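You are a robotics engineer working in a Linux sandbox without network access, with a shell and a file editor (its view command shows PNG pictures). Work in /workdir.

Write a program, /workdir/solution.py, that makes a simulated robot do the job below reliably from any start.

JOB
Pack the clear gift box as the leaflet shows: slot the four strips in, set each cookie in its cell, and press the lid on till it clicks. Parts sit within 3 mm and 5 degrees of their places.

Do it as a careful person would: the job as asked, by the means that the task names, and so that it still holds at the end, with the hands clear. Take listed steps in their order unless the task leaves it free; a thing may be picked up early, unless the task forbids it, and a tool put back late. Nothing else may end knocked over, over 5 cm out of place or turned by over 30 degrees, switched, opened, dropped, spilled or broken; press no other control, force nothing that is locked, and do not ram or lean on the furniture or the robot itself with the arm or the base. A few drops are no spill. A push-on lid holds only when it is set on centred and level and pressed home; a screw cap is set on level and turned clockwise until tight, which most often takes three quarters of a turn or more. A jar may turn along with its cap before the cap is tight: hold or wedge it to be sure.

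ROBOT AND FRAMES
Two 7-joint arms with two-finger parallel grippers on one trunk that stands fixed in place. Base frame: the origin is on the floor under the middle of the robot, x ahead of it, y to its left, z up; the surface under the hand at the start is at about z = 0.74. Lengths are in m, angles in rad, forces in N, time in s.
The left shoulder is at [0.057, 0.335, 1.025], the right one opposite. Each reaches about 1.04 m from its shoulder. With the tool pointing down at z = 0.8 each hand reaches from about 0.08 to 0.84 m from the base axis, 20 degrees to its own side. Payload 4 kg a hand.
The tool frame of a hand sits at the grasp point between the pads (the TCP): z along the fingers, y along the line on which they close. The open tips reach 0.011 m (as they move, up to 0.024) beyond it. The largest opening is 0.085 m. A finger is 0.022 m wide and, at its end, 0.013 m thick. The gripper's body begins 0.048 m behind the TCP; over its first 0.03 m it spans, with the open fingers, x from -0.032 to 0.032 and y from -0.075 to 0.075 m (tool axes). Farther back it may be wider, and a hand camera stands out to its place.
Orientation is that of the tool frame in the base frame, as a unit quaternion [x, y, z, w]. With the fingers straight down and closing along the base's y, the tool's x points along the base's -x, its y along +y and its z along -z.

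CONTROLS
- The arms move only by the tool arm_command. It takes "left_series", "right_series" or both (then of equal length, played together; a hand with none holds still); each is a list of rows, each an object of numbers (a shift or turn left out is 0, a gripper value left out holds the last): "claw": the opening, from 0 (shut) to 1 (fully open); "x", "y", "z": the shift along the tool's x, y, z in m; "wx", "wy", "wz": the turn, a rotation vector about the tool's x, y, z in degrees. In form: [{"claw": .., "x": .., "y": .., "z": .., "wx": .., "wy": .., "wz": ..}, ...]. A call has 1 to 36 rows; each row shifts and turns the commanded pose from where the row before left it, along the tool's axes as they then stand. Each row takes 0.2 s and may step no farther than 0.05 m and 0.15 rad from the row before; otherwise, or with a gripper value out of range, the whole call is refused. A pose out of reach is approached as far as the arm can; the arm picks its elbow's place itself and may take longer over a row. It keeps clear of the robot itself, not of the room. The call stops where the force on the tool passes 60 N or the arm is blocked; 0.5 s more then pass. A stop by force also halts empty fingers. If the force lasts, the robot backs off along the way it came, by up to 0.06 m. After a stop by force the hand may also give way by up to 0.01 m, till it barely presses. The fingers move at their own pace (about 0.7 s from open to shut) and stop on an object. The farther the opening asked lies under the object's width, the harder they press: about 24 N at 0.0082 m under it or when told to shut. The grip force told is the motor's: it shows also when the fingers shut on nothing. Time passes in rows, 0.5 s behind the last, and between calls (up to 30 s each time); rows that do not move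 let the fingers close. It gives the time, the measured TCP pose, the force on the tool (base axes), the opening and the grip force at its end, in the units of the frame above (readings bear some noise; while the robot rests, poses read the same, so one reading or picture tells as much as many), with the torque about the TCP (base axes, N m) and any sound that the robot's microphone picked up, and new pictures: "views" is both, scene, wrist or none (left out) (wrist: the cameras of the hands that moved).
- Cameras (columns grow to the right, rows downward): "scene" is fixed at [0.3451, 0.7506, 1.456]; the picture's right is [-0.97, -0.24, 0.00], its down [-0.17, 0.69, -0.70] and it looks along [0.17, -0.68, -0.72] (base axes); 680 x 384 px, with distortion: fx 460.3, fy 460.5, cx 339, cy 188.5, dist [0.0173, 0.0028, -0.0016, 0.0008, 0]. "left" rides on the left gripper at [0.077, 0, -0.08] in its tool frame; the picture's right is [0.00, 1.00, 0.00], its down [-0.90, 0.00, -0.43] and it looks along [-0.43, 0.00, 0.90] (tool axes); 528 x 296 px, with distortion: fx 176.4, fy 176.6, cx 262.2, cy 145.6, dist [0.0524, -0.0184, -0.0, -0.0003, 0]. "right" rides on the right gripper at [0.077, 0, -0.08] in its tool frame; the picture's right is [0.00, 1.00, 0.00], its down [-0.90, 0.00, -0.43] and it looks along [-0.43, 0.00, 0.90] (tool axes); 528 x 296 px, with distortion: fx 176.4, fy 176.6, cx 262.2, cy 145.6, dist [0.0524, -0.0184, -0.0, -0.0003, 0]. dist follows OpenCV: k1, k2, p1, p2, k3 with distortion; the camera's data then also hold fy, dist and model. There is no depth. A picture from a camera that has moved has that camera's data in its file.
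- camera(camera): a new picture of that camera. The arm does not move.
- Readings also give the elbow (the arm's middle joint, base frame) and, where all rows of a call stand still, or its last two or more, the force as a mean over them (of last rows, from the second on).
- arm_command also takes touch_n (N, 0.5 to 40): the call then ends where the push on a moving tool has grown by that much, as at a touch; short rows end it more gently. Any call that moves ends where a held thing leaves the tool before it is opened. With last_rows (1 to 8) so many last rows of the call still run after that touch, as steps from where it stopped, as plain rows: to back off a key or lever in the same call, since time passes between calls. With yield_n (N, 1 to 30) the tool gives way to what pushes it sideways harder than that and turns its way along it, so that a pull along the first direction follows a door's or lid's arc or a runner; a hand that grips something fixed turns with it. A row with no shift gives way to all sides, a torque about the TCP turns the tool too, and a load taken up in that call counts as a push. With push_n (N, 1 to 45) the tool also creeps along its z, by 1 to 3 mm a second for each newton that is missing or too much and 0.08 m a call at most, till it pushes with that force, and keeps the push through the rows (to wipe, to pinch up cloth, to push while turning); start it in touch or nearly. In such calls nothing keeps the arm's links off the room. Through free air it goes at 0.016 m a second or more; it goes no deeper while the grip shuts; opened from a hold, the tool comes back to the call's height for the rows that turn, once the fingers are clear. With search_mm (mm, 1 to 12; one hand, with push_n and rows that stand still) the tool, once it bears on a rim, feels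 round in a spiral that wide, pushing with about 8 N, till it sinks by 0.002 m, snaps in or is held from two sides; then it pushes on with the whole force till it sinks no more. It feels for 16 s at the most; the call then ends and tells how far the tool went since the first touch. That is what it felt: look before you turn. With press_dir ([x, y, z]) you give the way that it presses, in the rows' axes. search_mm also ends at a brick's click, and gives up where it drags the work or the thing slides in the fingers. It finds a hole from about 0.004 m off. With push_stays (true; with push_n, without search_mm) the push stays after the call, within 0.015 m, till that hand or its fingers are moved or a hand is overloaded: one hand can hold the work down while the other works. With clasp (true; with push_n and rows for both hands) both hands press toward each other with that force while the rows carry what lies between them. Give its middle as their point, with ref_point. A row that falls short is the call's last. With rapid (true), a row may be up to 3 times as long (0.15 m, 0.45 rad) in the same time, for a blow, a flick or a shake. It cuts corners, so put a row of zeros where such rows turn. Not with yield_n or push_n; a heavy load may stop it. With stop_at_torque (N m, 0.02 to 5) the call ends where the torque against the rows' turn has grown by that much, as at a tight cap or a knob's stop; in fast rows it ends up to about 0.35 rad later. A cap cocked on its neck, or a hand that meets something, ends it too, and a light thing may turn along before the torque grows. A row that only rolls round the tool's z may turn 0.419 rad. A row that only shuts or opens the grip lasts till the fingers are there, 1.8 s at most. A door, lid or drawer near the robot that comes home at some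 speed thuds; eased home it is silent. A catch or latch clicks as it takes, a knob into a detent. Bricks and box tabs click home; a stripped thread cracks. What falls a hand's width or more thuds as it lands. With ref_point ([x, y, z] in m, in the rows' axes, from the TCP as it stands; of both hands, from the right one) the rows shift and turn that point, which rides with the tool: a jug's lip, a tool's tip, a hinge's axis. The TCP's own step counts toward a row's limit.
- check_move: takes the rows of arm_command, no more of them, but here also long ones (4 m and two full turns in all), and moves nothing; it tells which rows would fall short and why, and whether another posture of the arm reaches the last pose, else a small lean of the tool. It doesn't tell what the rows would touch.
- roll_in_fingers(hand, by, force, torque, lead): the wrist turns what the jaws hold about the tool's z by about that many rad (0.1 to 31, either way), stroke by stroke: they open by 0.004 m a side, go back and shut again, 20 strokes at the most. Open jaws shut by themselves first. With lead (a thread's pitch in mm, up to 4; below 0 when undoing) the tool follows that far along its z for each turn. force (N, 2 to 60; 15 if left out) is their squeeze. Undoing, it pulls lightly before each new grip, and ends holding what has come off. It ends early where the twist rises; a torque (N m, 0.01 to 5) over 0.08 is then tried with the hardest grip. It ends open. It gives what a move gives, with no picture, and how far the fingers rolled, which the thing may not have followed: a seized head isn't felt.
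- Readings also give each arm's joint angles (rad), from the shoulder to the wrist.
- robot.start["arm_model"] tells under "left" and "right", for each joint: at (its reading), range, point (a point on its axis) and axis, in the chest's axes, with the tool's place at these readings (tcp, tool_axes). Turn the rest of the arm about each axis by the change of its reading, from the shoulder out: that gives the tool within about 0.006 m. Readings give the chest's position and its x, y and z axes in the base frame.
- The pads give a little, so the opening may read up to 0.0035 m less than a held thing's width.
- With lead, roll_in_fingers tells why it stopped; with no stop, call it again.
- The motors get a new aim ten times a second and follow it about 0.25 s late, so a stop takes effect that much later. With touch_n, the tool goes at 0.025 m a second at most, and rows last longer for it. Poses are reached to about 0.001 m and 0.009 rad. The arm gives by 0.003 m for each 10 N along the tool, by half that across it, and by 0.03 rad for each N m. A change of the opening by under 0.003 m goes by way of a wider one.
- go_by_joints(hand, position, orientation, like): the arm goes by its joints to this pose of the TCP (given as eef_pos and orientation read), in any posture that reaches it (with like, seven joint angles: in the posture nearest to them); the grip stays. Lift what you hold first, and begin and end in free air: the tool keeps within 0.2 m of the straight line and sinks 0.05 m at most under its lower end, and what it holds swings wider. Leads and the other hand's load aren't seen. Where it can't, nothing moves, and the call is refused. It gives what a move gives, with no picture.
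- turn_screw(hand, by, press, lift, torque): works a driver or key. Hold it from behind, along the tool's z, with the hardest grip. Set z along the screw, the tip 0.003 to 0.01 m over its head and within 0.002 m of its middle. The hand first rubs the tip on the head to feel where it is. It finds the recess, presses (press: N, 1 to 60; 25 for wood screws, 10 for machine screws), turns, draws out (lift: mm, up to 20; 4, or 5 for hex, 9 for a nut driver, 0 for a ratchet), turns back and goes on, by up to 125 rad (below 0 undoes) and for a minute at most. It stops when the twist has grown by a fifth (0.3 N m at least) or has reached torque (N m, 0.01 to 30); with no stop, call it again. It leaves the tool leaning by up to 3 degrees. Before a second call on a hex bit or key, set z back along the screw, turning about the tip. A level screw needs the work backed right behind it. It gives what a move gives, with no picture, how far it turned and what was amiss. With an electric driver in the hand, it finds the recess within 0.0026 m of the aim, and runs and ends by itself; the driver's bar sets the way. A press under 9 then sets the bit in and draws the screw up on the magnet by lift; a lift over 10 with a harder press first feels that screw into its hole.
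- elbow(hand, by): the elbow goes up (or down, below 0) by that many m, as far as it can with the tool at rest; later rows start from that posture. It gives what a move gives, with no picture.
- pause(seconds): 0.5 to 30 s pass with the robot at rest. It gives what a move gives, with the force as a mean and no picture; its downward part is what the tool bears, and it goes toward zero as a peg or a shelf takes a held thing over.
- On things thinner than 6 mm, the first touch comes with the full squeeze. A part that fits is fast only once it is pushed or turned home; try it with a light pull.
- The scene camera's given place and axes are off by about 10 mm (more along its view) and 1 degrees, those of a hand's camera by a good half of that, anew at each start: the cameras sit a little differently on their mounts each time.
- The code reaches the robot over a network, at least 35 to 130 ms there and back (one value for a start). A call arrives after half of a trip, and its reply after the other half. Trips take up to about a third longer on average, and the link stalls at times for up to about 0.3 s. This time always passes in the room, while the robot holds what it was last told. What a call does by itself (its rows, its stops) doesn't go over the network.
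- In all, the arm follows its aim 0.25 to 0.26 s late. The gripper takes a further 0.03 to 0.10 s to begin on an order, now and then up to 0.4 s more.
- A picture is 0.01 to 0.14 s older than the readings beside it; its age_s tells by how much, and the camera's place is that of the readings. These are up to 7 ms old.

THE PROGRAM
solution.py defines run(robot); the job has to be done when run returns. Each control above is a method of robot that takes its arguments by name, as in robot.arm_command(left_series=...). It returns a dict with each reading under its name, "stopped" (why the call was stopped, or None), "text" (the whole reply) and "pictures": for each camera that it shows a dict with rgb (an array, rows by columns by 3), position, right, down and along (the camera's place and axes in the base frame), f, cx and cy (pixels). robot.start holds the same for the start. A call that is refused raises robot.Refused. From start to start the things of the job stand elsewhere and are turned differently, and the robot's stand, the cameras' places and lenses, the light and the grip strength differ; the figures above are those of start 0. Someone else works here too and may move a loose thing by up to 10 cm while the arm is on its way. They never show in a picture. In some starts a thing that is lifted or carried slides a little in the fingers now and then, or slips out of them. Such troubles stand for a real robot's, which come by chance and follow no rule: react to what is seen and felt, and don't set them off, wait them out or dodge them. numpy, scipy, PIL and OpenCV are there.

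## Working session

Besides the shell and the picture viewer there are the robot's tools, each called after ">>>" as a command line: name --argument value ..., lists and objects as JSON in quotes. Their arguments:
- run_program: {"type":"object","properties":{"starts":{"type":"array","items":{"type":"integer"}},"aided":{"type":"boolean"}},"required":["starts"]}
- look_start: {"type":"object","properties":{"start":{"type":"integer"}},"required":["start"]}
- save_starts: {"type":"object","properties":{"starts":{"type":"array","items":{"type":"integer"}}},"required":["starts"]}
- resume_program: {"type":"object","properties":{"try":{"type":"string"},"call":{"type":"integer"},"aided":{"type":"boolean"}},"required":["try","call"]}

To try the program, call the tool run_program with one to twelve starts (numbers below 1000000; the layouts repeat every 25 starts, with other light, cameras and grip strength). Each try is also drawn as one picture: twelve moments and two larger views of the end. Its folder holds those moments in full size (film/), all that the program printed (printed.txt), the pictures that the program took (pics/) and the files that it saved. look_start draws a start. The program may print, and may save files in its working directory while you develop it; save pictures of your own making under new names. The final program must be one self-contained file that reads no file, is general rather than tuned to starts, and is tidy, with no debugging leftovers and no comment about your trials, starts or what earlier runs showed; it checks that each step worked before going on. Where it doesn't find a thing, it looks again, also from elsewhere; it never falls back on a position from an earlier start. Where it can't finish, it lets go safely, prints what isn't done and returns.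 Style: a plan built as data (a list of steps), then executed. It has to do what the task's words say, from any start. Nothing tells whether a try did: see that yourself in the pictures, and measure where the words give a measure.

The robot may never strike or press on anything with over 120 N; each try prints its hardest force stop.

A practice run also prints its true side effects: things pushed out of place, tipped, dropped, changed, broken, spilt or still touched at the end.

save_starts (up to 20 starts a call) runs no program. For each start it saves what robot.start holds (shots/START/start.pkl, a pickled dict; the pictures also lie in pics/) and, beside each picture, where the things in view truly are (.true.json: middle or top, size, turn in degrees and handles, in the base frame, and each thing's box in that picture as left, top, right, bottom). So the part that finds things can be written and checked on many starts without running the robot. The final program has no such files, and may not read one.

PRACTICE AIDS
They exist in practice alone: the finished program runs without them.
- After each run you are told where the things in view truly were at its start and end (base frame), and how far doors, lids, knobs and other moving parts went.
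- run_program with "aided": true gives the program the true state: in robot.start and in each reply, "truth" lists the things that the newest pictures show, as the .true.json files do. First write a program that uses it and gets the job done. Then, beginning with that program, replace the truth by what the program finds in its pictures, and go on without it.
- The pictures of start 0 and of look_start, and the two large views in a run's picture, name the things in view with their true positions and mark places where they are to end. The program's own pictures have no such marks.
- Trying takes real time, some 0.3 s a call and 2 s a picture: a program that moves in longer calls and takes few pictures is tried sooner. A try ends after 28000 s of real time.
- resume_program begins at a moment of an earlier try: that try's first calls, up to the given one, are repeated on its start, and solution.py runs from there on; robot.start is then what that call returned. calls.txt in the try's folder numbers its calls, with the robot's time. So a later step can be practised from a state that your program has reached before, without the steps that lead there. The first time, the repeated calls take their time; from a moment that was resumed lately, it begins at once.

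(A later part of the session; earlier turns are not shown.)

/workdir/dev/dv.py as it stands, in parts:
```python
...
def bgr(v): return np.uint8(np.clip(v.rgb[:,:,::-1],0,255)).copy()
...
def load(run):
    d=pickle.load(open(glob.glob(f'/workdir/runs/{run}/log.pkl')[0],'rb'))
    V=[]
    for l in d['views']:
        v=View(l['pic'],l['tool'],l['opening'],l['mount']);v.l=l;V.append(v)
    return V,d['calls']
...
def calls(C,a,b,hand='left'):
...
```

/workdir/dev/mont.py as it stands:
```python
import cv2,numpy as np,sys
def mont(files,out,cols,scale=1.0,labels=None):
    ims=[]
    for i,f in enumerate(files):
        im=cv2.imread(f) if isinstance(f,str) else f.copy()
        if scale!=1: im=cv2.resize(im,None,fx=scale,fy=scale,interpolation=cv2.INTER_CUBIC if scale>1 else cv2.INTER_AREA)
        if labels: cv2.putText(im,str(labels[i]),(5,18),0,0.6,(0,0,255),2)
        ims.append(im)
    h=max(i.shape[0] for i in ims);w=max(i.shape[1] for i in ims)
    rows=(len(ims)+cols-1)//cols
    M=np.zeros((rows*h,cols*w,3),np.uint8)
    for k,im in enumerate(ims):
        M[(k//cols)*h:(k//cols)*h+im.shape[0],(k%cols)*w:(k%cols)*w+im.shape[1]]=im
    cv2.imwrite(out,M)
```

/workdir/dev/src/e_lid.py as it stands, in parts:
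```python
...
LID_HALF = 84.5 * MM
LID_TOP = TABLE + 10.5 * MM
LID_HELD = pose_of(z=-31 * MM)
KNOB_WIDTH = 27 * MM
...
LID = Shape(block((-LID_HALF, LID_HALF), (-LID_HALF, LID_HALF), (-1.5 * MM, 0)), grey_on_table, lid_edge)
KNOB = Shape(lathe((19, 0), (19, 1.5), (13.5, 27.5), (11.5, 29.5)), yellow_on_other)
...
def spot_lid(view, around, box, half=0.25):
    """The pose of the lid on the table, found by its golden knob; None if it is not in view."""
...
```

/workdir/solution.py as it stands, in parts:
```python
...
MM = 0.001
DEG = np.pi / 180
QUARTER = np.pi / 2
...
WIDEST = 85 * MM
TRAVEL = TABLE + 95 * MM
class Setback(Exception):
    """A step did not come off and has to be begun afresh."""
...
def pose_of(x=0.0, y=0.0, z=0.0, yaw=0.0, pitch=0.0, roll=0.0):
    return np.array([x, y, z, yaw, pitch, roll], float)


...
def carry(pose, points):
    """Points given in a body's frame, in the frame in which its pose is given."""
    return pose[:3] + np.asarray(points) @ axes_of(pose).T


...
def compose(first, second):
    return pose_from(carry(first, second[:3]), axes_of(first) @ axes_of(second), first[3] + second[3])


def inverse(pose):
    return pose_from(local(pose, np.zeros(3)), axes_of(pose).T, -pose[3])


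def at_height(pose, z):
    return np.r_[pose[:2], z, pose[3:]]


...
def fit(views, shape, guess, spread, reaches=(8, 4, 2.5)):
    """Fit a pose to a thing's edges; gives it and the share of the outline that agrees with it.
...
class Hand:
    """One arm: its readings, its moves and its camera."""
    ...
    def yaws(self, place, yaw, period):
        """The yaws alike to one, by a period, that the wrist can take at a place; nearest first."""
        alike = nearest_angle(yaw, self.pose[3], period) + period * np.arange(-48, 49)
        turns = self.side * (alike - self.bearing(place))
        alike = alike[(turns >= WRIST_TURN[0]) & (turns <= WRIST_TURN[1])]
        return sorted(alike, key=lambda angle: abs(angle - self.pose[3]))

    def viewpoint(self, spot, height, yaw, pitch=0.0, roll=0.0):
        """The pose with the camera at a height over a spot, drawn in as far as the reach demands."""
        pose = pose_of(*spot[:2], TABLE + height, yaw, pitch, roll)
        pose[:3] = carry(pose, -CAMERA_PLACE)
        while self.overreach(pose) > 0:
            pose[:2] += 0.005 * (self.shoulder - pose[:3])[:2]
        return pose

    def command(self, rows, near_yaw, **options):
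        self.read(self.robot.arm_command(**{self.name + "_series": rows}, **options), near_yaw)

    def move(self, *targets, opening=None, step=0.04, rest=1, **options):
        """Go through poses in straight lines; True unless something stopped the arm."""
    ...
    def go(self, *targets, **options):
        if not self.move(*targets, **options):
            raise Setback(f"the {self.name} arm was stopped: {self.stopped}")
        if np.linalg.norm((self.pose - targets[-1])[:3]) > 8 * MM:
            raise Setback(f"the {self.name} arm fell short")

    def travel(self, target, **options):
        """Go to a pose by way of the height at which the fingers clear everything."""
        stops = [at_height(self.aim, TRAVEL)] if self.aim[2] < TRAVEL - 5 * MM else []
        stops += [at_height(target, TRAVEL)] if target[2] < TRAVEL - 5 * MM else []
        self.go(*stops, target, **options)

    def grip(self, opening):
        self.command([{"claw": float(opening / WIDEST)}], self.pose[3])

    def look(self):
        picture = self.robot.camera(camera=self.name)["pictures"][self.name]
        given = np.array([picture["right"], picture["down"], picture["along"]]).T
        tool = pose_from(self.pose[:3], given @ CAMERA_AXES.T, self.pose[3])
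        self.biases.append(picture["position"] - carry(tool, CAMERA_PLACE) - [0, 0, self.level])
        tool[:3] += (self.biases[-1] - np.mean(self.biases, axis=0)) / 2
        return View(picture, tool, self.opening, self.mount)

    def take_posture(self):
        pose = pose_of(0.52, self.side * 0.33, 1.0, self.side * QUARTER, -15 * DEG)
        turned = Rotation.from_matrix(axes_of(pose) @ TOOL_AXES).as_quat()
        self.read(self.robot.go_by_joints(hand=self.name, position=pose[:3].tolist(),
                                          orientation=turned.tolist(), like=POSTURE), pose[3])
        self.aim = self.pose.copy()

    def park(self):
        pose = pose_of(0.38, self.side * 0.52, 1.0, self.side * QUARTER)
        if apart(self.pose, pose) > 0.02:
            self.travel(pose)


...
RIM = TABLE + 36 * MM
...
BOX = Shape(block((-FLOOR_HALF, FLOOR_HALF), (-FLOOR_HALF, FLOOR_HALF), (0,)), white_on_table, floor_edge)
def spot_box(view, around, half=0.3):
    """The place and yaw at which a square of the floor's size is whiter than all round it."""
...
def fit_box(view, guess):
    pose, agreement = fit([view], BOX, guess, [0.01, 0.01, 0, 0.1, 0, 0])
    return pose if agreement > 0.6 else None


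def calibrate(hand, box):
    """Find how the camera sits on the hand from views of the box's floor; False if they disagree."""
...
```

```bash
cd /workdir/dev; cat exp1.py; echo ------; cat wrap.py; echo ------; cat dv.py; echo -----; cat truth.py; echo ----; cat t2.py
```

```text
def lathe(profile,n=40):
    a=np.linspace(0,2*np.pi,n,endpoint=False)
    return np.array([(r*np.cos(t),r*np.sin(t),z) for r,z in profile for t in a])*MM
def differs(i,o): return np.linalg.norm(i-o,axis=-1)/12
CK=Shape(lathe([(14.3,0),(17.7,12.5),(16,17),(12.5,21.5),(7.3,25.3),(3,26)]),differs)
def f(p): return np.r_[(p[:3]*1000).round(1),(p[3:]/DEG).round(1)]
class Packer:
    def __init__(self, robot):
        self.left, self.right = Hand(robot, "left"), Hand(robot, "right")
        self.box = None
        self.rack = np.array([0.63, 0.2])

    def see_box(self, hand, yaw=None):
        yaw = hand.pose[3] if yaw is None else yaw
        for _ in range(3):
            spot = carry(pose_of(*self.box[:3], yaw), [-0.045, 0, 0])
            hand.travel(hand.viewpoint(spot, 0.21, yaw))
            view = hand.look()
            box = fit_box(view, self.box)
            if box is not None:
                self.box = box
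                return view
            print("box moved")
            self.box = spot_box(view, self.box)
        raise Setback("box")

    def prepare(self):
        for hand in (self.right, self.left):
            hand.take_posture()
            hand.grip(WIDEST)
        self.right.park()
        hand = self.left
        hand.travel(hand.viewpoint([0.45, 0.02], 0.33, QUARTER, -15 * DEG))
        view = hand.look()
        self.box = spot_box(view, np.array([0.45, 0.1]))
        self.rack = spot_rack(view, np.array([0.62, 0.2]), self.box)
        calibrate(hand, self.box)

    def strip(self, up, quarter, side, off=0):
        hand = self.left
        yaw = nearest_angle(self.rack[3], QUARTER, np.pi)
        hand.travel(hand.viewpoint(carry(pose_of(*self.rack[:3], yaw), [-0.05, 0.11, 0]), 0.22, yaw), opening=STRIP_OPENING)
        view = hand.look()
        bars = [b for b in red_bars(view, self.rack) if abs(local(self.box, b[:3])[:2]).max() > 0.09]
        bars = sorted([b for b in bars if notches_up(view, b) == up], key=lambda b: apart(b, hand.shoulder))
        strip = bars[0]
        strip[3] = hand.yaws(strip, strip[3], np.pi)[0]
        hand.travel(compose(strip, pose_of(z=0.032)), opening=STRIP_OPENING)
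        strip, a = fit([hand.look()], STRIP, strip, [0.005, 0.005, 0, 0.05, 0, 0], (10, 5, 2.5))
        grasp = compose(strip, inverse(STRIP_HELD))
        hand.go(grasp, step=0.01)
        hand.grip(0)
        print("grip", round(a, 2), f(hand.pose - grasp), hand.opening, hand.force)
        hand.go(at_height(hand.aim, TRAVEL), step=0.02)
        yaw = hand.yaws(self.box, self.box[3] + quarter * QUARTER, np.pi)[0]
        view = self.see_box(hand, yaw)
        def held(view):
            p, a = fit([view], STRIP, compose(view.tool, STRIP_HELD), [0.005, 0.002, 0, 0.02, 0, 0], (10, 5, 2.5))
            h = compose(inverse(view.tool), p)
            print("held", f(h), round(a, 2), hand.opening)
            return h
        h = held(view)
        seat = compose(self.box, compose(pose_of(yaw=quarter * QUARTER), pose_of(off, side * GROOVE, STRIP_HEIGHT)))
        seat[3] = nearest_angle(seat[3], yaw, np.pi)
        home = compose(seat, inverse(h))
        hover = at_height(home, home[2] + RIM - FLOOR + 3 * MM)
        hand.go(hover,step=0.02,rest=2)
        print("hover", f(hand.pose - hover), hand.torque)
        held(hand.look())
        ok = hand.move(at_height(hover, hover[2] - 8 * MM), step=MM, touch_n=2)
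        print("in", ok, f(hand.pose - home), hand.force, hand.torque)
        if not ok:
            hand.go(hover)
            hand.look()
            home = compose(home, pose_of(-np.sign(local(pose_of(yaw=yaw), hand.pose[:3] - self.box[:3])[0]) * abs(off or MM)))
            hover = at_height(home, hover[2]); hand.go(hover)
            ok = hand.move(at_height(hover, hover[2] - 8 * MM), step=MM, touch_n=2)
            print("in", ok, f(hand.pose - home), hand.force, hand.torque)
        ok = hand.move(at_height(home, home[2] - 3 * MM), step=1.5 * MM, touch_n=4)
        print("home", ok, f(hand.pose - home), hand.force, hand.torque)
        hand.grip(14 * MM)
        hand.go(at_height(hand.aim, TRAVEL))

    def cookie(self, xyz, cell, tips, tip_above=0.009):
        hand = self.left
        c = pose_of(*xyz)
        yaw = hand.yaws(c, QUARTER + 20 * DEG, np.pi)[0]
        hand.travel(hand.viewpoint(c, 0.16, yaw), opening=0.048)
        v1 = hand.look()
        hand.travel(pose_of(*c[:2], TABLE + 0.06, yaw))
        v2 = hand.look()
        c, a = fit([v1, v2], CK, c, [0.004, 0.004, 0.003, 0, 0, 0])
        grasp = pose_of(*c[:2], xyz[2] + tip_above + fingertip(0.035), yaw)
        hand.go(grasp, step=0.01)
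        e = hand.pose - grasp
        hand.grip(0)
        hand.look()
        print("cookie", f(c)[:3], round(a, 2), f(e)[:3], hand.opening, hand.force)
        hand.go(at_height(hand.aim, TRAVEL), step=0.02)
        q = 0 if cell[0] and not cell[1] else 1
        yaw = hand.yaws(self.box, self.box[3] + q * QUARTER, np.pi)[0]
        self.see_box(hand, yaw)
        seat = compose(self.box, pose_of(cell[0] * CELL, cell[1] * CELL))
        drop = pose_of(*seat[:2], tips + fingertip(0.035), yaw)
        hand.travel(drop, step=0.02)
        hand.look()
        e = hand.pose - drop; F = hand.force
        hand.grip(0.042)
        hand.go(hand.viewpoint(seat, 0.15, yaw))
        c, a = fit([hand.look()], CK, seat, [0.004, 0.004, 0, 0, 0, 0], (10, 5, 2.5))
        print("  drop", cell, f(e)[:3], F, "landed", (local(self.box, c[:3])[:2] * 1000 - np.array(cell) * 53.3).round(1), round(a, 2))


def run(robot):
    P = Packer(robot)
    P.prepare()
    P.strip(True, 1, 1); P.strip(True, 1, -1, 0.0016); P.strip(False, 0, 1); P.strip(False, 0, -1)
    C = [t for t in robot.camera(camera="scene")["truth"] if "cookie" in t["name"]]
    C = sorted(C, key=lambda t: apart(np.array(t["centre"]), P.left.shoulder))
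    C = [t for t in C if apart(np.array(t["centre"]), P.left.shoulder) < 0.71]
    for t, cell in zip(C, [(0, 0), (1, 1), (1, 0), (-1, -1), (0, 1), (1, -1), (-1, 0), (-1, 1), (0, -1)]):
        P.cookie(t["centre"][:2] + [t["foot_top_z"][0]], cell, (RIM if all(cell) else STRIP_TOP) + 0.002)
    P.left.park()
------


# ---- development wrapper: logs every call and view
import pickle as _pickle, traceback as _traceback
np.set_printoptions(precision=4, suppress=True, linewidth=200)
_run = run
_VIEWS, _CALLS = [], []
_look = Hand.look
def _logged_look(self):
    view = _look(self)
    rep = _CALLS[-1][2]
    _VIEWS.append(dict(n=len(_CALLS), hand=self.name, tool=view.tool.copy(), opening=view.opening, mount=view.mount.copy(),
                       pic=rep["pictures"][self.name], truth=rep.get("truth"),
                       where=[f.name for f in _traceback.extract_stack()[-5:-1]]))
    return view
Hand.look = _logged_look
class _Robot:
    def __init__(self, robot):
        self._robot, self.start, self.Refused = robot, robot.start, robot.Refused
    def __getattr__(self, name):
        def call(**kw):
            rep = getattr(self._robot, name)(**kw)
            _CALLS.append((name, kw, rep))
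            return rep
        return call
def run(robot):
    try:
        _run(_Robot(robot))
    finally:
        _pickle.dump(dict(views=_VIEWS, calls=[(n, k, {a: b for a, b in r.items() if a != "pictures"}) for n, k, r in _CALLS]), open("log.pkl", "wb"))
------
import sys,glob,pickle,time
src=''.join(open(f).read() for f in sorted(glob.glob('/workdir/dev/src/*.py')))
exec(compile(src,'src','exec'))
from mont import mont
np.set_printoptions(precision=4,suppress=True,linewidth=200)
def oldview(l,mount=np.zeros(6)):
    pic=l['pic'];given=np.array([pic['right'],pic['down'],pic['along']]).T
    tool=pose_from(l['p'],given@CAMERA_AXES.T)
    tool[:3]=pic['position']-axes_of(tool)@CAMERA_PLACE
    return View(pic,tool,l['w'],mount)
def oldmount(y):
    return np.r_[CAMERA_AXES@y[:3],CAMERA_AXES@y[3:6]]
def bgr(v): return np.uint8(np.clip(v.rgb[:,:,::-1],0,255)).copy()
def draw(v,shape,pose,k=2,reach=2.5,im=None):
    if im is None: im=cv2.resize(bgr(v),None,fx=k,fy=k,interpolation=cv2.INTER_CUBIC)
    _,px,n=outline(v,shape,pose)
    for p in px: cv2.circle(im,tuple(int(round(a)) for a in (p+.5)*k-.5),0 if k<4 else 1,(255,0,255),-1)
    if reach:
        for p in find_edges(v,shape,pose,reach)[1]: cv2.circle(im,tuple(int(round(a)) for a in (p+.5)*k-.5),0 if k<4 else 1,(255,255,0),-1)
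    return im
def load(run):
    d=pickle.load(open(glob.glob(f'/workdir/runs/{run}/log.pkl')[0],'rb'))
    V=[]
    for l in d['views']:
        v=View(l['pic'],l['tool'],l['opening'],l['mount']);v.l=l;V.append(v)
    return V,d['calls']
def f(p): return np.r_[(p[:3]*1000).round(1),(p[3:]/DEG).round(2)]
def calls(C,a,b,hand='left'):
    prev=None
    for i,(n,k,r) in enumerate(C):
        if hand+'_eef_pos' not in r: 
            if a<=i+1<=b: print(i+1,n)
            continue
        R=Rotation.from_quat(r[hand+'_orientation']).as_matrix();p=np.array(r[hand+'_eef_pos'])
        if a<=i+1<=b and prev is not None:
            q,Q=prev[0].copy(),prev[1].copy()
            for row in k.get(hand+'_series',[]):
                q=q+Q@[row.get(c,0) for c in 'xyz'];Q=Q@Rotation.from_rotvec(np.radians([row.get(c,0) for c in('wx','wy','wz')])).as_matrix()
            print(i+1,n,len(k.get(hand+'_series',[])),'t',r['time'],'p',(p*1000).round(1),'asked',((q-prev[0])*1000).round(1),'err',((p-q)*1000).round(1),np.degrees(Rotation.from_matrix(R@Q.T).as_rotvec()).round(2),'F',r[hand+'_wrist_force'],r[hand+'_wrist_torque'],r[hand+'_grip_width'],(r['stopped'] or '')[:40])
        prev=p,R
def moves(C,skip=0.0015):
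    """print whenever a truth entry appears at a place not seen before"""
    seen={}
    for i,(n,k,r) in enumerate(C):
        for t in r.get('truth') or []:
            c=np.array(t['centre']);L=seen.setdefault(t['name'],[])
            if not any(np.linalg.norm(c-o)<skip for o in L):
                if i>8 and any(w in t['name'] for w in('cookie','strip','box','lid')): print(i+1,t['name'][:12],t['centre'],t['yaw'],t['tilt'],end=' | ')
                L.append(c)
    print()
-----
import json,glob,os,sys
def truth(s):
    T={}
    out=[]
    for c in ['scene','left','right']:
        f=f'/workdir/shots/{s}/pics/000_{c}.true.json'
        if not os.path.exists(f): return None
        d=json.load(open(f))
        for t in d['things']:
            k=(t['name'],tuple(t['centre']) if 'centre' in t else None)
            if k not in T: T[k]=t; out.append(t)
    return out
if __name__=='__main__':
    for s in sys.argv[1:]:
        print('==',s)
        for t in truth(s) or []:
            print({k:v for k,v in t.items() if k!='box'})
----
from dv import *
from truth import truth
ims=[];lab=[]
for fn in sorted(glob.glob('../runs/*/survey.pkl')):
    d=pickle.load(open(fn,'rb'));s=int(fn.split('start')[1].split('/')[0])
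    T=[t for t in truth(s) or [] if 'cookie' in t['name'] and 'tray' not in t['name']]
    t0=time.time();out=[]
    for l in (d['R'][1],d['R'][0]):
        v=oldview(l);F=spot_cookies(v);im=bgr(v)
        for g in round_things(v): cv2.circle(im,tuple(int(a) for a in v.pixels(g[:3]+[0,0,.013])),2,(255,0,0),-1)
        for k,p,a in F:
            c=tuple(int(a) for a in v.pixels(p[:3]+[0,0,.013]));cv2.circle(im,c,15,(255,0,255),1);cv2.putText(im,f'{k[0]}{a:.1f}',(c[0]+12,c[1]),0,.45,(0,0,255),1)
        ims.append(im[:250,100:430]);lab.append(s)
    print(s,round(time.time()-t0,1),end='; ')
mont(ims,'m1.png',6,1,lab)
```

View /workdir/start0/pics/000_scene.png

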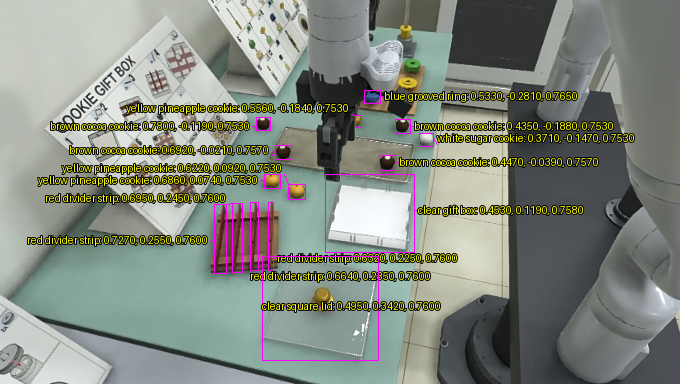

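```bash
cd /workdir/dev; python truth.py 0 | cut -c1-260; cat mont.py; ls ../runs | tr '\n' ' '
```

```text
== 0
{'name': 'clear gift box', 'centre': [0.453, 0.119, 0.758], 'size': [0.162, 0.162, 0.036], 'yaw': -87.0, 'tilt': 0, 'foot_top_z': [0.74, 0.776]}
{'name': 'red divider strip', 'centre': [0.632, 0.225, 0.76], 'size': [0.154, 0.003, 0.024], 'yaw': -72.0, 'tilt': 0, 'foot_top_z': [0.748, 0.772]}
{'name': 'red divider strip', 'centre': [0.664, 0.235, 0.76], 'size': [0.154, 0.003, 0.024], 'yaw': -72.0, 'tilt': 0, 'foot_top_z': [0.748, 0.772]}
{'name': 'red divider strip', 'centre': [0.695, 0.245, 0.76], 'size': [0.154, 0.003, 0.024], 'yaw': -72.0, 'tilt': 180, 'foot_top_z': [0.748, 0.772]}
{'name': 'red divider strip', 'centre': [0.727, 0.255, 0.76], 'size': [0.154, 0.003, 0.024], 'yaw': -72.0, 'tilt': 180, 'foot_top_z': [0.748, 0.772]}
{'name': 'white sugar cookie', 'centre': [0.371, -0.147, 0.753], 'size': [0.035, 0.035, 0.026], 'yaw': -7.0, 'tilt': 0, 'foot_top_z': [0.74, 0.766]}
{'name': 'yellow pineapple cookie', 'centre': [0.556, -0.184, 0.753], 'size': [0.035, 0.035, 0.026], 'yaw': 94.0, 'tilt': 0, 'foot_top_z': [0.74, 0.766]}
{'name': 'yellow pineapple cookie', 'centre': [0.568, -0.008, 0.757], 'size': [0.035, 0.035, 0.026], 'yaw': -157.0, 'tilt': 0, 'foot_top_z': [0.744, 0.77]}
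{'name': 'yellow pineapple cookie', 'centre': [0.686, 0.074, 0.753], 'size': [0.035, 0.035, 0.026], 'yaw': -41.0, 'tilt': 0, 'foot_top_z': [0.74, 0.766]}
{'name': 'yellow pineapple cookie', 'centre': [0.622, 0.092, 0.753], 'size': [0.035, 0.035, 0.026], 'yaw': 75.0, 'tilt': 0, 'foot_top_z': [0.74, 0.766]}
{'name': 'brown cocoa cookie', 'centre': [0.447, -0.039, 0.757], 'size': [0.035, 0.035, 0.026], 'yaw': 90.0, 'tilt': 0, 'foot_top_z': [0.744, 0.77]}
{'name': 'brown cocoa cookie', 'centre': [0.435, -0.188, 0.753], 'size': [0.035, 0.035, 0.026], 'yaw': -86.0, 'tilt': 0, 'foot_top_z': [0.74, 0.766]}
{'name': 'brown cocoa cookie', 'centre': [0.692, -0.021, 0.757], 'size': [0.035, 0.035, 0.026], 'yaw': 144.0, 'tilt': 0, 'foot_top_z': [0.744, 0.77]}
{'name': 'brown cocoa cookie', 'centre': [0.78, -0.119, 0.753], 'size': [0.035, 0.035, 0.026], 'yaw': -171.0, 'tilt': 0, 'foot_top_z': [0.74, 0.766]}
{'name': 'clear square lid', 'centre': [0.495, 0.342, 0.76], 'size': [0.169, 0.169, 0.04], 'yaw': 2.0, 'tilt': 0, 'foot_top_z': [0.74, 0.78]}
{'name': 'blue grooved ring', 'centre': [0.533, -0.281, 0.765], 'size': [0.048, 0.048, 0.018], 'yaw': -90.0, 'tilt': 0, 'foot_top_z': [0.756, 0.774]}
import cv2,numpy as np,sys
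def mont(files,out,cols,scale=1.0,labels=None):
    ims=[]
    for i,f in enumerate(files):
        im=cv2.imread(f) if isinstance(f,str) else f.copy()
        if scale!=1: im=cv2.resize(im,None,fx=scale,fy=scale,interpolation=cv2.INTER_CUBIC if scale>1 else cv2.INTER_AREA)
        if labels: cv2.putText(im,str(labels[i]),(5,18),0,0.6,(0,0,255),2)
        ims.append(im)
    h=max(i.shape[0] for i in ims);w=max(i.shape[1] for i in ims)
    rows=(len(ims)+cols-1)//cols
    M=np.zeros((rows*h,cols*w,3),np.uint8)
    for k,im in enumerate(ims):
        M[(k//cols)*h:(k//cols)*h+im.shape[0],(k%cols)*w:(k%cols)*w+im.shape[1]]=im
    cv2.imwrite(out,M)
002_start1 004_start0 005_start0 006_start0 007_start0 008_start0 009_start14 009_start23 009_start24 009_start3 009_start5 009_start6 010_start25 010_start26 010_start27 010_start29 010_start32 010_start33 010_start34 010_start35 010_start36 010_start37 011_start0 011_start1 012_start3 013_start0 014_start0 014_start1 015_start3 
```

```bash
cd /workdir/dev; sed -i 's/LID_TOP = TABLE + 10.5 \* MM/LID_TOP = TABLE + 12 * MM/; s/LID_HELD = pose_of(z=-31 \* MM)/LID_HELD = pose_of(z=-29 * MM)/' src/e_lid.py
cat > exp3.py <<'EOF'
def f(p): return np.r_[(p[:3]*1000).round(1),(p[3:]/DEG).round(1)]
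class Packer:
    def __init__(self, robot):
        self.left, self.right = Hand(robot, "left"), Hand(robot, "right")
        self.robot=robot
    def see_box(self, hand, yaw=None):
        yaw = hand.pose[3] if yaw is None else yaw
        for _ in range(3):
            spot = carry(pose_of(*self.box[:3], yaw), [-0.045, 0, 0])
            hand.travel(hand.viewpoint(spot, 0.21, yaw))
            view = hand.look()
            box = fit_box(view, self.box)
            if box is not None:
                self.box = box
                return view
            print("box moved")
            self.box = spot_box(view, self.box)
        raise Setback("box")
    def prepare(self):
        for hand in (self.right, self.left):
            hand.take_posture()
            hand.grip(WIDEST)
        self.right.park()
        hand = self.left
        hand.travel(hand.viewpoint([0.45, 0.02], 0.33, QUARTER, -15 * DEG))
        view = hand.look()
        self.box = spot_box(view, np.array([0.45, 0.1]))
        calibrate(hand, self.box)
    def lid(self):
        hand = self.left
        self.see_box(hand, QUARTER)
        hand.travel(hand.viewpoint([0.45, 0.30], 0.27, QUARTER, -15 * DEG))
        lid = spot_lid(hand.look(), np.array([0.45, 0.34]), self.box)
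        yaw = hand.yaws(lid, lid[3], QUARTER)[0]
        lid[3] = yaw
        hand.travel(hand.viewpoint(carry(lid, [-0.04, 0, 0]), 0.2, yaw))
        lid, a = fit([hand.look()], LID, lid, [0.005, 0.005, 0, 0.05, 0, 0])
        print("lid", f(lid), round(a, 2))
        grasp = compose(lid, inverse(LID_HELD))
        hand.travel(at_height(grasp, grasp[2] + 0.03), opening=0.045)
        v = hand.look()
        print("lid2", f(fit([v], LID, lid, [0.005, 0.005, 0, 0.05, 0, 0])[0]), f(fit([v], KNOB, lid, [0.005, 0.005, 0, 0, 0, 0])[0]))
        hand.go(grasp, step=0.01)
        hand.grip(0)
        print("grip", f(hand.pose - grasp), hand.opening, hand.force)
        def held(view):
            p, a = fit([view], LID, compose(view.tool, LID_HELD), [0.005, 0.005, 0, 0.05, 0, 0])
            p2, a2 = fit([view], LID, compose(view.tool, LID_HELD), [0.005, 0.005, 0.003, 0.05, 0.03, 0.03])
            h = compose(inverse(view.tool), p)
            print("held", f(h), round(a, 2), f(compose(inverse(view.tool), p2)), round(a2, 2), hand.opening, hand.force)
            return h
        held(hand.look())
        hand.go(at_height(hand.aim, TRAVEL + 0.03), step=0.02)
        h = held(hand.look())
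        yaw = hand.yaws(self.box, self.box[3], QUARTER)[0]
        hand.travel(pose_of(*self.box[:2], TRAVEL + 0.03, yaw))
        v = hand.look(); held(v)
        print("box through lid", f(self.box), f(fit([v], BOX, self.box, [0.01, 0.01, 0, 0.1, 0, 0])[0]), fit([v], BOX, self.box, [0.01, 0.01, 0, 0.1, 0, 0])[1])
        seat = pose_of(*self.box[:2], RIM + 2 * MM, yaw)
        home = compose(seat, inverse(h))
        hand.go(at_height(home, home[2] + 0.015), step=0.02)
        v = hand.look(); held(v)
        ok = hand.move(at_height(home, home[2] - 4 * MM), step=MM, touch_n=3)
        print("touch", ok, f(hand.pose - home), hand.force, hand.torque)
        held(hand.look())
        for n in (8, 15, 25, 35, 44):
            hand.command([{}] * 8, yaw, push_n=n)
            print("push", n, f(hand.pose - home), hand.force, hand.torque, hand.stopped, {k: v for k, v in hand.reply.items() if not k.startswith(("left", "right", "chest", "text", "truth", "pict"))})
            held(hand.look())
        print(hand.reply["text"])
        hand.aim = hand.pose.copy()
        hand.grip(0.045)
        hand.go(at_height(hand.aim, TRAVEL + 0.03), step=0.02)
        hand.look()
        self.see_box(hand)
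def run(robot):
    P = Packer(robot)
    P.prepare()
    P.lid()
    P.left.park()
EOF
cat src/*.py exp3.py wrap.py > ../solution.py
```

```text
(no output)
```

>>> run_program --starts '[0]' --aided true

```text
start 0: the program crashed; ended at 91 s after 52 calls; force stops 0; side effects: none; picture: runs/016_start0/film.png
truly, at the start (base frame, m): clear gift box middle [0.453, 0.119, 0.758], turned -87.0 degrees; red divider strip middle [0.632, 0.225, 0.76], turned -72.0 degrees; red divider strip middle [0.664, 0.235, 0.76], turned -72.0 degrees; red divider strip middle [0.695, 0.245, 0.76], turned -72.0 degrees; red divider strip middle [0.727, 0.255, 0.76], turned -72.0 degrees; white sugar cookie middle [0.371, -0.147, 0.753], turned -7.0 degrees; yellow pineapple cookie middle [0.556, -0.184, 0.753], turned 94.0 degrees; yellow pineapple cookie middle [0.568, -0.008, 0.757], turned -157.0 degrees; yellow pineapple cookie middle [0.686, 0.074, 0.753], turned -41.0 degrees; yellow pineapple cookie middle [0.622, 0.092, 0.753], turned 75.0 degrees; brown cocoa cookie middle [0.447, -0.039, 0.757], turned 90.0 degrees; brown cocoa cookie middle [0.435, -0.188, 0.753], turned -86.0 degrees; brown cocoa cookie middle [0.692, -0.021, 0.757], turned 144.0 degrees; brown cocoa cookie middle [0.78, -0.119, 0.753], turned -171.0 degrees; clear square lid middle [0.495, 0.342, 0.76], turned 2.0 degrees; blue grooved ring middle [0.533, -0.281, 0.765], turned -90.0 degrees
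truly, at the end (base frame, m): clear gift box middle [0.456, 0.118, 0.758], turned -87.0 degrees; red divider strip middle [0.632, 0.225, 0.76], turned -72.0 degrees; red divider strip middle [0.664, 0.235, 0.76], turned -72.0 degrees; red divider strip middle [0.695, 0.245, 0.76], turned -72.0 degrees; red divider strip middle [0.727, 0.255, 0.76], turned -72.0 degrees; white sugar cookie middle [0.371, -0.147, 0.753], turned -7.0 degrees; yellow pineapple cookie middle [0.556, -0.184, 0.753], turned 94.0 degrees; yellow pineapple cookie middle [0.568, -0.008, 0.757], turned -157.0 degrees; yellow pineapple cookie middle [0.686, 0.074, 0.753], turned -41.0 degrees; yellow pineapple cookie middle [0.622, 0.092, 0.753], turned 75.0 degrees; brown cocoa cookie middle [0.447, -0.039, 0.757], turned 90.0 degrees; brown cocoa cookie middle [0.435, -0.188, 0.753], turned -86.0 degrees; brown cocoa cookie middle [0.692, -0.021, 0.757], turned 144.0 degrees; brown cocoa cookie middle [0.78, -0.119, 0.753], turned -171.0 degrees; clear square lid middle [0.456, 0.118, 0.787], turned 3.0 degrees; long cookie tray middle [0.558, -0.057, 0.744], turned -90.0 degrees
.2 -0.1 -0.3 -0.2] [-2.3  2.4 15.6] [ 0.08  0.13 -0.04] None {'stopped': None, 'time': 78.5, 'heard': 'snap'}
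held [  0.4   0.7 -29.   -0.1  -0.   -0. ] 0.8 [  0.4   0.3 -29.4  -0.1   0.7   0.3] 0.94 0.027 [-2.3  2.4 15.6]
push 25 [ 0.8 -0.5  1.  -0.1 -0.4 -0.4] [-4.   2.4 24.2] [0.06 0.13 0.04] None {'stopped': None, 'time': 80.9}
held [  0.5   1.  -29.   -0.1  -0.    0. ] 0.83 [  0.4   0.4 -29.2  -0.1   0.7   0.5] 0.94 0.027 [-4.   2.4 24.2]
push 35 [ 1.  -1.1 -1.2 -0.2 -0.4 -0.4] [-6.7  3.7 35.1] [0.12 0.25 0.01] None {'stopped': None, 'time': 83.4}
held [  0.7   2.7 -29.    0.    0.    0. ] 0.66 [  0.7   0.7 -26.8  -0.    0.7   0.2] 0.96 0.027 [-6.7  3.7 35.1]
push 44 [ 1.5 -1.4 -1.3 -0.2 -0.4 -0.4] [-8.2  5.6 44.4] [0.15 0.39 0.01] None {'stopped': None, 'time': 86.0}
held [  0.6   2.8 -29.    0.    0.   -0. ] 0.66 [  0.7   0.4 -26.7  -0.    0.7   0.5] 0.98 0.027 [-8.2  5.6 44.4]
time: 86.0
left_eef_pos: [0.4543, 0.1167, 0.8054]
left_orientation: [0.726, -0.688, 0.005, 0.0]
left_wrist_force: [-8.2, 5.6, 44.4]
left_mean force: [-7.77, 4.78, 42.53]
left_wrist_torque: [0.15, 0.39, 0.01]
left_grip_width: 0.027
left_finger_force: 23.8
left_joint angles: [0.182, 0.703, -0.468, 1.82, 0.457, 0.717, 0.616]
left_elbow: [0.326, 0.2862, 1.3486]
right_eef_pos: [0.3798, -0.5202, 1.0012]
right_orientation: [0.706, 0.708, -0.001, 0.001]
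right_wrist_force: [0.1, -0.8, -0.5]
right_mean force: [0.13, 0.06, -0.03]
right_wrist_torque: [-0.02, 0.01, -0.03]
right_grip_width: 0.0853
right_finger_force: 0.2
right_joint angles: [-1.168, 0.297, -0.808, 1.761, 0.234, 1.182, 1.864]
right_elbow: [0.0996, -0.4425, 1.4263]
left joints allow a turn about the tool's z of: [2.967, -5.061]
chest position: [-0.0009, -0.0, 1.0247]
chest axes: [[1.0, 0.0, 0.0009], [0.0, 1.0, 0.0001], [-0.0009, -0.0001, 1.0]]
Traceback (most recent call last):
  File "solution.py", line 733, in run
    _run(_Robot(robot))
    ~~~~^^^^^^^^^^^^^^^
  File "solution.py", line 704, in run
    P.lid()
    ~~~~~^^
  File "solution.py", line 698, in lid
    hand.go(at_height(hand.aim, TRAVEL + 0.03), step=0.02)
    ~~~~~~~^^^^^^^^^^^^^^^^^^^^^^^^^^^^^^^^^^^^^^^^^^^^^^^
  File "solution.py", line 331, in go
    raise Setback(f"the {self.name} arm fell short")
<run_path>.Setback: the left arm fell short
```

```bash
cd /workdir/dev; head -20 ../runs/016_start0/printed.txt | cut -c1-250; python - <<'EOF'
from dv import *
V,C=load('016_start0')
calls(C,30,60)
print(C[-1][2]['text'][:600])
ims=[bgr(v) for v in V[9:]]
mont(ims,'m1.png',3,1,list(range(9,len(V))))
EOF
```

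```text
DEV calib left [452.4 118.6 743.7  56.9  -0.    0. ] [ -3.3  -1.9  -3.1   0.2   2.8 -13.5] 0.99
DEV lid scores [np.float32(0.93), np.float32(0.17), np.float32(0.31)]
lid [494.7 342.2 752.   91.8  -0.    0. ] 1.0
lid2 [494.7 341.8 752.   91.8  -0.    0. ] [494.8 341.4 752.   91.8  -0.    0. ]
grip [-0.6 -0.6  0.4 -0.3 -0.1 -0.1] 0.027 [-0.6  0.   0.5]
held [  0.4   0.1 -29.   -0.1  -0.   -0. ] 0.87 [  0.3   0.2 -29.4  -0.1   0.5   0.2] 1.0 0.027 [-0.6  0.   0.5]
held [  0.4   0.4 -29.   -0.   -0.    0. ] 0.7 [  0.3  -1.6 -29.5  -0.1   0.3   1.8] 0.76 0.027 [-0.7  0.4 -1.6]
held [  0.4   0.7 -29.   -0.1  -0.   -0. ] 0.77 [  0.3   0.4 -29.4  -0.1   0.5   0.1] 0.86 0.027 [-0.8  0.2 -1.2]
box through lid [452.4 118.4 744.    3.3  -0.    0. ] [452.7 118.9 744.    3.1  -0.    0. ] 0.8860759493670886
held [  0.4   0.6 -29.   -0.1  -0.    0. ] 0.84 [  0.3   0.2 -29.4  -0.1   0.5   0.2] 0.93 0.027 [-0.5  0.3 -0.3]
touch False [ 0.4  0.   2.7 -0.1 -0.2 -0.1] [-0.3 -0.2  0.8] [0.08 0.01 0.02]
held [  0.4   0.7 -29.   -0.1  -0.    0. ] 0.86 [  0.3   0.1 -29.4  -0.1   0.5   0.3] 0.92 0.027 [-0.3 -0.2  0.8]
push 8 [ 0.6 -0.3  2.5 -0.1 -0.2 -0.1] [-0.1  1.5  5.8] [0.11 0.1  0.01] None {'stopped': None, 'time': 75.9}
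held [  0.4   0.5 -29.   -0.1  -0.   -0. ] 0.85 [  0.3  -0.  -29.4  -0.1   0.6   0.4] 0.94 0.027 [-0.1  1.5  5.8]
push 15 [ 0.5 -0.3  1.2 -0.1 -0.3 -0.2] [-2.3  2.4 15.6] [ 0.08  0.13 -0.04] None {'stopped': None, 'time': 78.5, 'heard': 'snap'}
held [  0.4   0.7 -29.   -0.1  -0.   -0. ] 0.8 [  0.4   0.3 -29.4  -0.1   0.7   0.3] 0.94 0.027 [-2.3  2.4 15.6]
push 25 [ 0.8 -0.5  1.  -0.1 -0.4 -0.4] [-4.   2.4 24.2] [0.06 0.13 0.04] None {'stopped': None, 'time': 80.9}
held [  0.5   1.  -29.   -0.1  -0.    0. ] 0.83 [  0.4   0.4 -29.2  -0.1   0.7   0.5] 0.94 0.027 [-4.   2.4 24.2]
push 35 [ 1.  -1.1 -1.2 -0.2 -0.4 -0.4] [-6.7  3.7 35.1] [0.12 0.25 0.01] None {'stopped': None, 'time': 83.4}
held [  0.7   2.7 -29.    0.    0.    0. ] 0.66 [  0.7   0.7 -26.8  -0.    0.7   0.2] 0.96 0.027 [-6.7  3.7 35.1]
30 arm_command 9 t 58.6 p [494.1 341.6 781. ] asked [  0.   -0.  -29.9] err [-0.8 -0.5  0.6] [-0.   -0.   -0.02] F [-0.5, -0.4, 0.2] [0.01, 0.03, -0.03] 0.045 
31 arm_command 1 t 59.9 p [494.1 341.6 781.1] asked [0. 0. 0.] err [0.  0.  0.1] [0. 0. 0.] F [-0.6, 0.0, 0.5] [-0.01, -0.06, -0.01] 0.027 
32 camera
33 arm_command 11 t 63.0 p [494.8 342.1 864.6] asked [-0.1  0.1 83.9] err [ 0.8  0.4 -0.4] [0. 0. 0.] F [-0.7, 0.4, -1.6] [-0.02, 0.0, 0.01] 0.027 
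34 camera
35 arm_command 12 t 66.4 p [452.1 118.5 865. ] asked [ -43.5 -223.4    0.3] err [ 0.8 -0.2  0.1] [-0.17 -0.01  0.12] F [-0.8, 0.2, -1.2] [-0.01, -0.02, -0.03] 0.027 
36 camera
37 arm_command 9 t 69.5 p [453.  117.9 822. ] asked [  0.5  -0.5 -43.1] err [ 0.4 -0.1  0.1] [-0.09 -0.09  0.11] F [-0.5, 0.3, -0.3] [-0.01, 0.0, -0.02] 0.027 
38 camera
39 arm_command 26 t 73.3 p [453.2 118.1 809.4] asked [ -0.   -0.1 -19.1] err [0.2 0.3 6.5] [ 0.06  0.07 -0.  ] F [-0.3, -0.2, 0.8] [0.08, 0.01, 0.02] 0.027 stopped in row 15 (left hand): the force
40 camera
41 arm_command 8 t 75.9 p [453.4 117.8 809.2] asked [0. 0. 0.] err [ 0.2 -0.3 -0.2] [0. 0. 0.] F [-0.1, 1.5, 5.8] [0.11, 0.1, 0.01] 0.027 
42 camera
43 arm_command 8 t 78.5 p [453.3 117.8 807.9] asked [0. 0. 0.] err [-0.1  0.  -1.3] [-0.08 -0.08  0.  ] F [-2.3, 2.4, 15.6] [0.08, 0.13, -0.04] 0.027 
44 camera
45 arm_command 8 t 80.9 p [453.6 117.6 807.7] asked [0. 0. 0.] err [ 0.3 -0.2 -0.2] [-0.07 -0.25  0.  ] F [-4.0, 2.4, 24.2] [0.06, 0.13, 0.04] 0.027 
46 camera
47 arm_command 8 t 83.4 p [453.8 117.  805.5] asked [0. 0. 0.] err [ 0.2 -0.6 -2.2] [ 0.   -0.   -0.16] F [-6.7, 3.7, 35.1] [0.12, 0.25, 0.01] 0.027 
48 camera
49 arm_command 8 t 86.0 p [454.3 116.7 805.4] asked [0. 0. 0.] err [ 0.5 -0.3 -0.1] [0. 0. 0.] F [-8.2, 5.6, 44.4] [0.15, 0.39, 0.01] 0.027 
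50 camera
51 arm_command 1 t 88.3 p [455.6 117.1 805.2] asked [0. 0. 0.] err [ 1.3  0.4 -0.2] [0. 0. 0.] F [0.1, -0.2, 0.4] [0.01, -0.03, -0.01] 0.045 
52 arm_command 9 t 90.8 p [452.6 117.8 842.3] asked [ 0.   0.  59.3] err [ -3.    0.7 -22.2] [0.39 0.58 0.32] F [-0.1, -0.3, 0.3] [-0.01, -0.03, 0.03] 0.045 
time: 90.8
left_eef_pos: [0.4526, 0.1178, 0.8423]
left_orientation: [0.728, -0.686, -0.001, 0.001]
left_wrist_force: [-0.1, -0.3, 0.3]
left_wrist_torque: [-0.01, -0.03, 0.03]
left_grip_width: 0.045
left_finger_force: 0.0
left_joint angles: [0.154, 0.639, -0.508, 1.787, 0.405, 0.822, 0.651]
left_elbow: [0.3064, 0.2998, 1.3628]
right_eef_pos: [0.3806, -0.5202, 1.0009]
right_orientation: [0.706, 0.708, -0.001, 0.0]
right_wrist_force: [-0.7, 0.0, 1.3]
right_wrist_torque: [0.01, -0.01, 0.01]
right_grip_width: 0.0853
right_finger_force: 0.1
right_joint angles: [-1.168, 0.297, -0.808, 1.761, 0.234, 1
```

View /workdir/dev/m1.png

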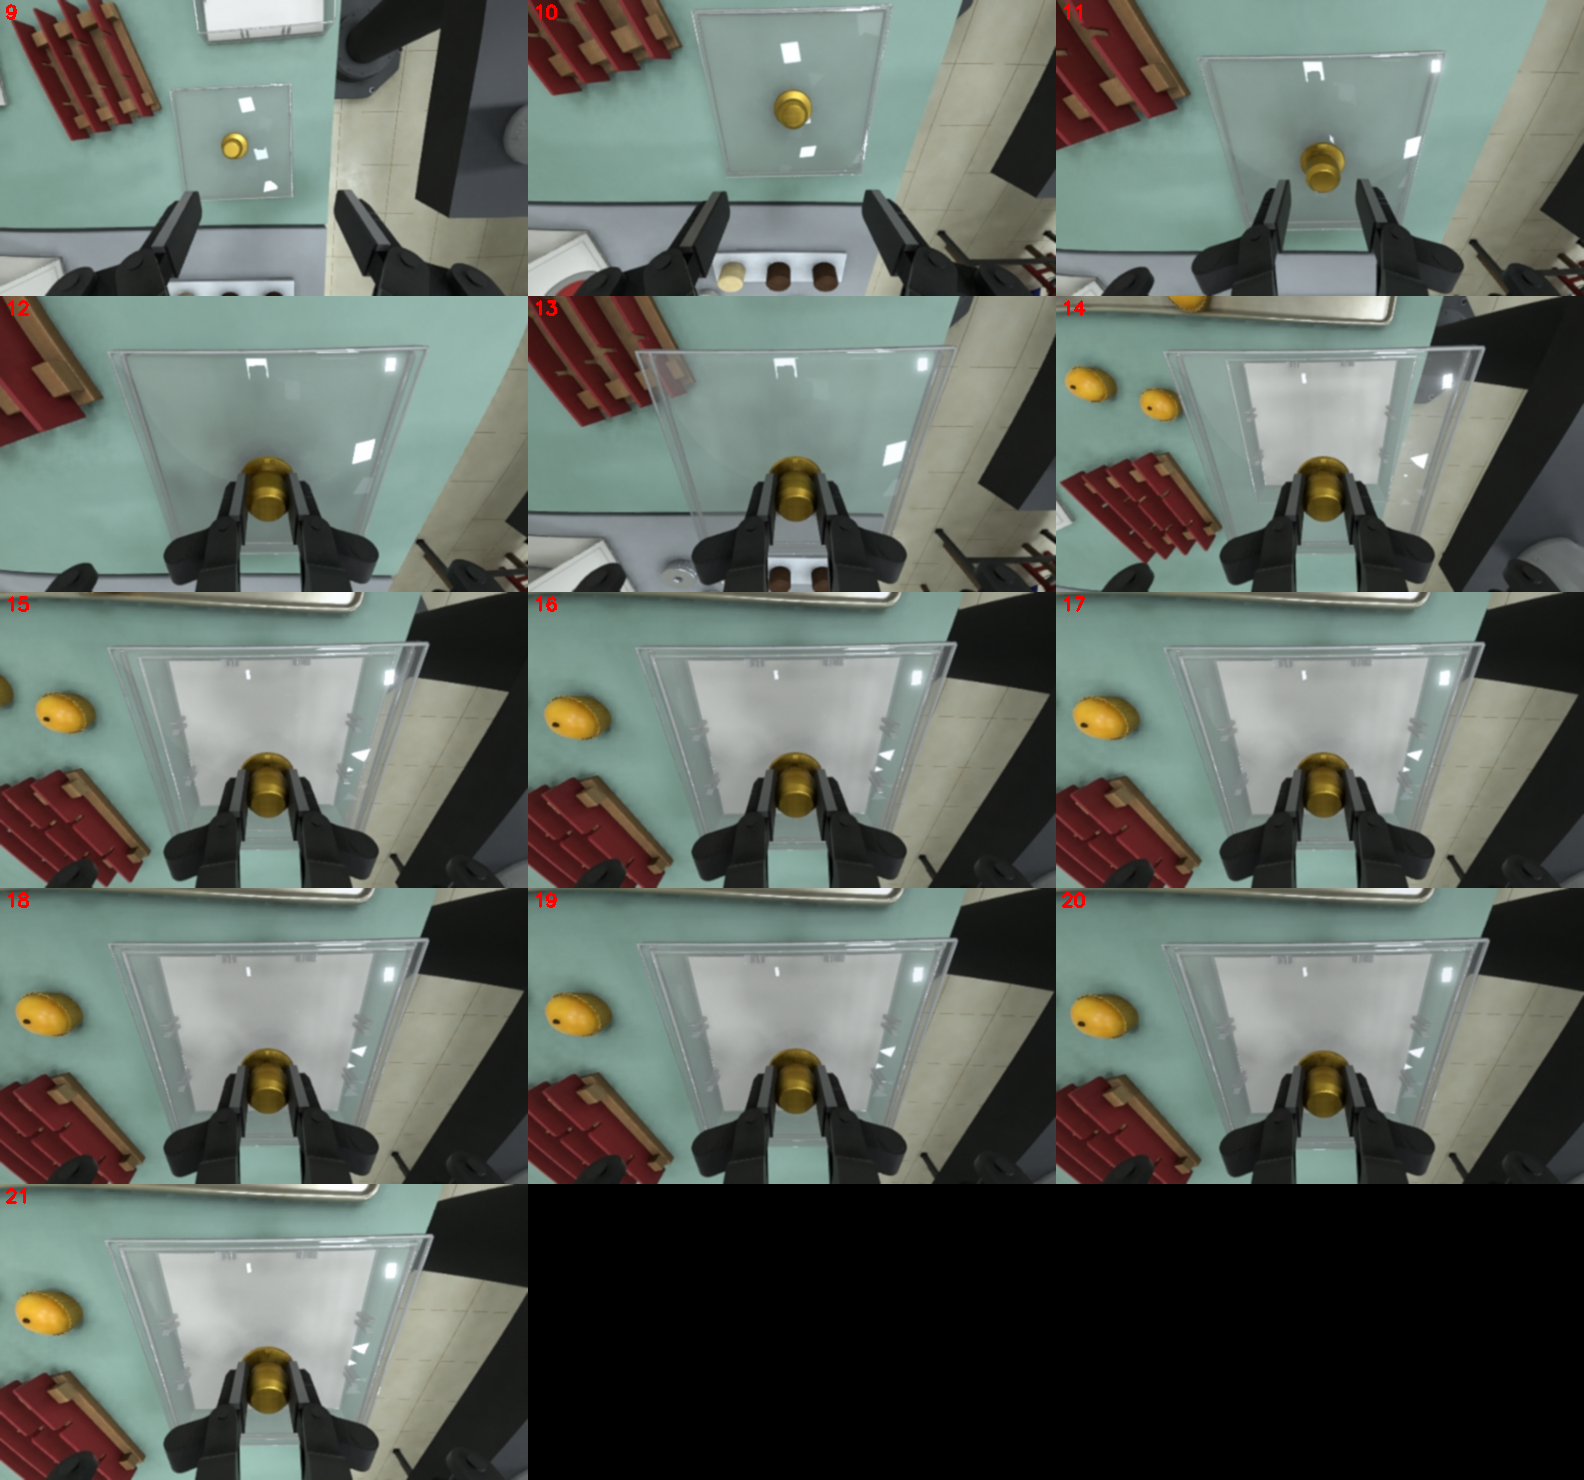

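```bash
cd /workdir/dev; python - <<'EOF'
from dv import *
V,C=load('016_start0')
for i in (39,41,43,49,51,52):
    t=C[i-1][2]['text']
    print(i,C[i-1][1].keys(),[l for l in t.split('\n') if not l.startswith(('left_','right_','chest','time'))])
print(C[51][1])
EOF
```

```text
39 dict_keys(['left_series', 'touch_n']) ["left joints allow a turn about the tool's z of: [2.967, -5.061]", "stopped in row 15 (left hand): the force on the tool changed by as much as was asked; the commanded pose now lies on the row's line, as far along as the tool got"]
41 dict_keys(['left_series', 'push_n']) ["left joints allow a turn about the tool's z of: [2.967, -5.061]"]
43 dict_keys(['left_series', 'push_n']) ["left joints allow a turn about the tool's z of: [2.967, -5.061]", 'heard: snap']
49 dict_keys(['left_series', 'push_n']) ["left joints allow a turn about the tool's z of: [2.967, -5.061]"]
51 dict_keys(['left_series']) ["left joints allow a turn about the tool's z of: [2.967, -5.061]"]
52 dict_keys(['left_series']) ["left joints allow a turn about the tool's z of: [2.967, -5.061]"]
{'left_series': [{'x': 0.00014349568565410768, 'y': -0.000135984892190116, 'z': -0.019773053230019197, 'wx': 0.0, 'wy': 0.0, 'wz': 0.0}, {'x': 0.00014349568565410686, 'y': -0.00013598489219011523, 'z': -0.019773053230019086, 'wx': 0.0, 'wy': 0.0, 'wz': 0.0}, {'x': 0.00012172537454399566, 'y': -0.00011535407394802676, 'z': -0.01677320331500539, 'wx': 0.0, 'wy': 0.0, 'wz': 0.0}, {'x': 3.6283851850183986e-06, 'y': -3.4384697070146157e-06, 'z': -0.0004999749858355977, 'wx': 0.0, 'wy': 0.0, 'wz': 0.0}, {'x': 3.6283851850192046e-06, 'y': -3.4384697070153793e-06, 'z': -0.0004999749858357087, 'wx': 0.0, 'wy': 0.0, 'wz': 0.0}, {'x': 3.6283851850183986e-06, 'y': -3.4384697070146157e-06, 'z': -0.0004999749858355977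, 'wx': 0.0, 'wy': 0.0, 'wz': 0.0}, {'x': 3.6283851850183986e-06, 'y': -3.4384697070146157e-06, 'z': -0.0004999749858355977, 'wx': 0.0, 'wy': 0.0, 'wz': 0.0}, {'x': 3.6283851850192046e-06, 'y': -3.4384697070153793e-06, 'z': -0.0004999749858357087, 'wx': 0.0, 'wy': 0.0, 'wz': 0.0}, {'x': 3.6283851850183986e-06, 'y': -3.4384697070146157e-06, 'z': -0.0004999749858355977, 'wx': 0.0, 'wy': 0.0, 'wz': 0.0}]}
```

```bash
cd /workdir/dev; python - <<'EOF'
from dv import *
ims=[];lab=[]
for s in (1,2,4,7,8,9,10,11,12):
    ims.append(cv2.imread(f'../shots/{s}/pics/000_right.png'));lab.append(s)
mont(ims,'m1.png',3,1,lab)
EOF
```

```text
(no output)
```

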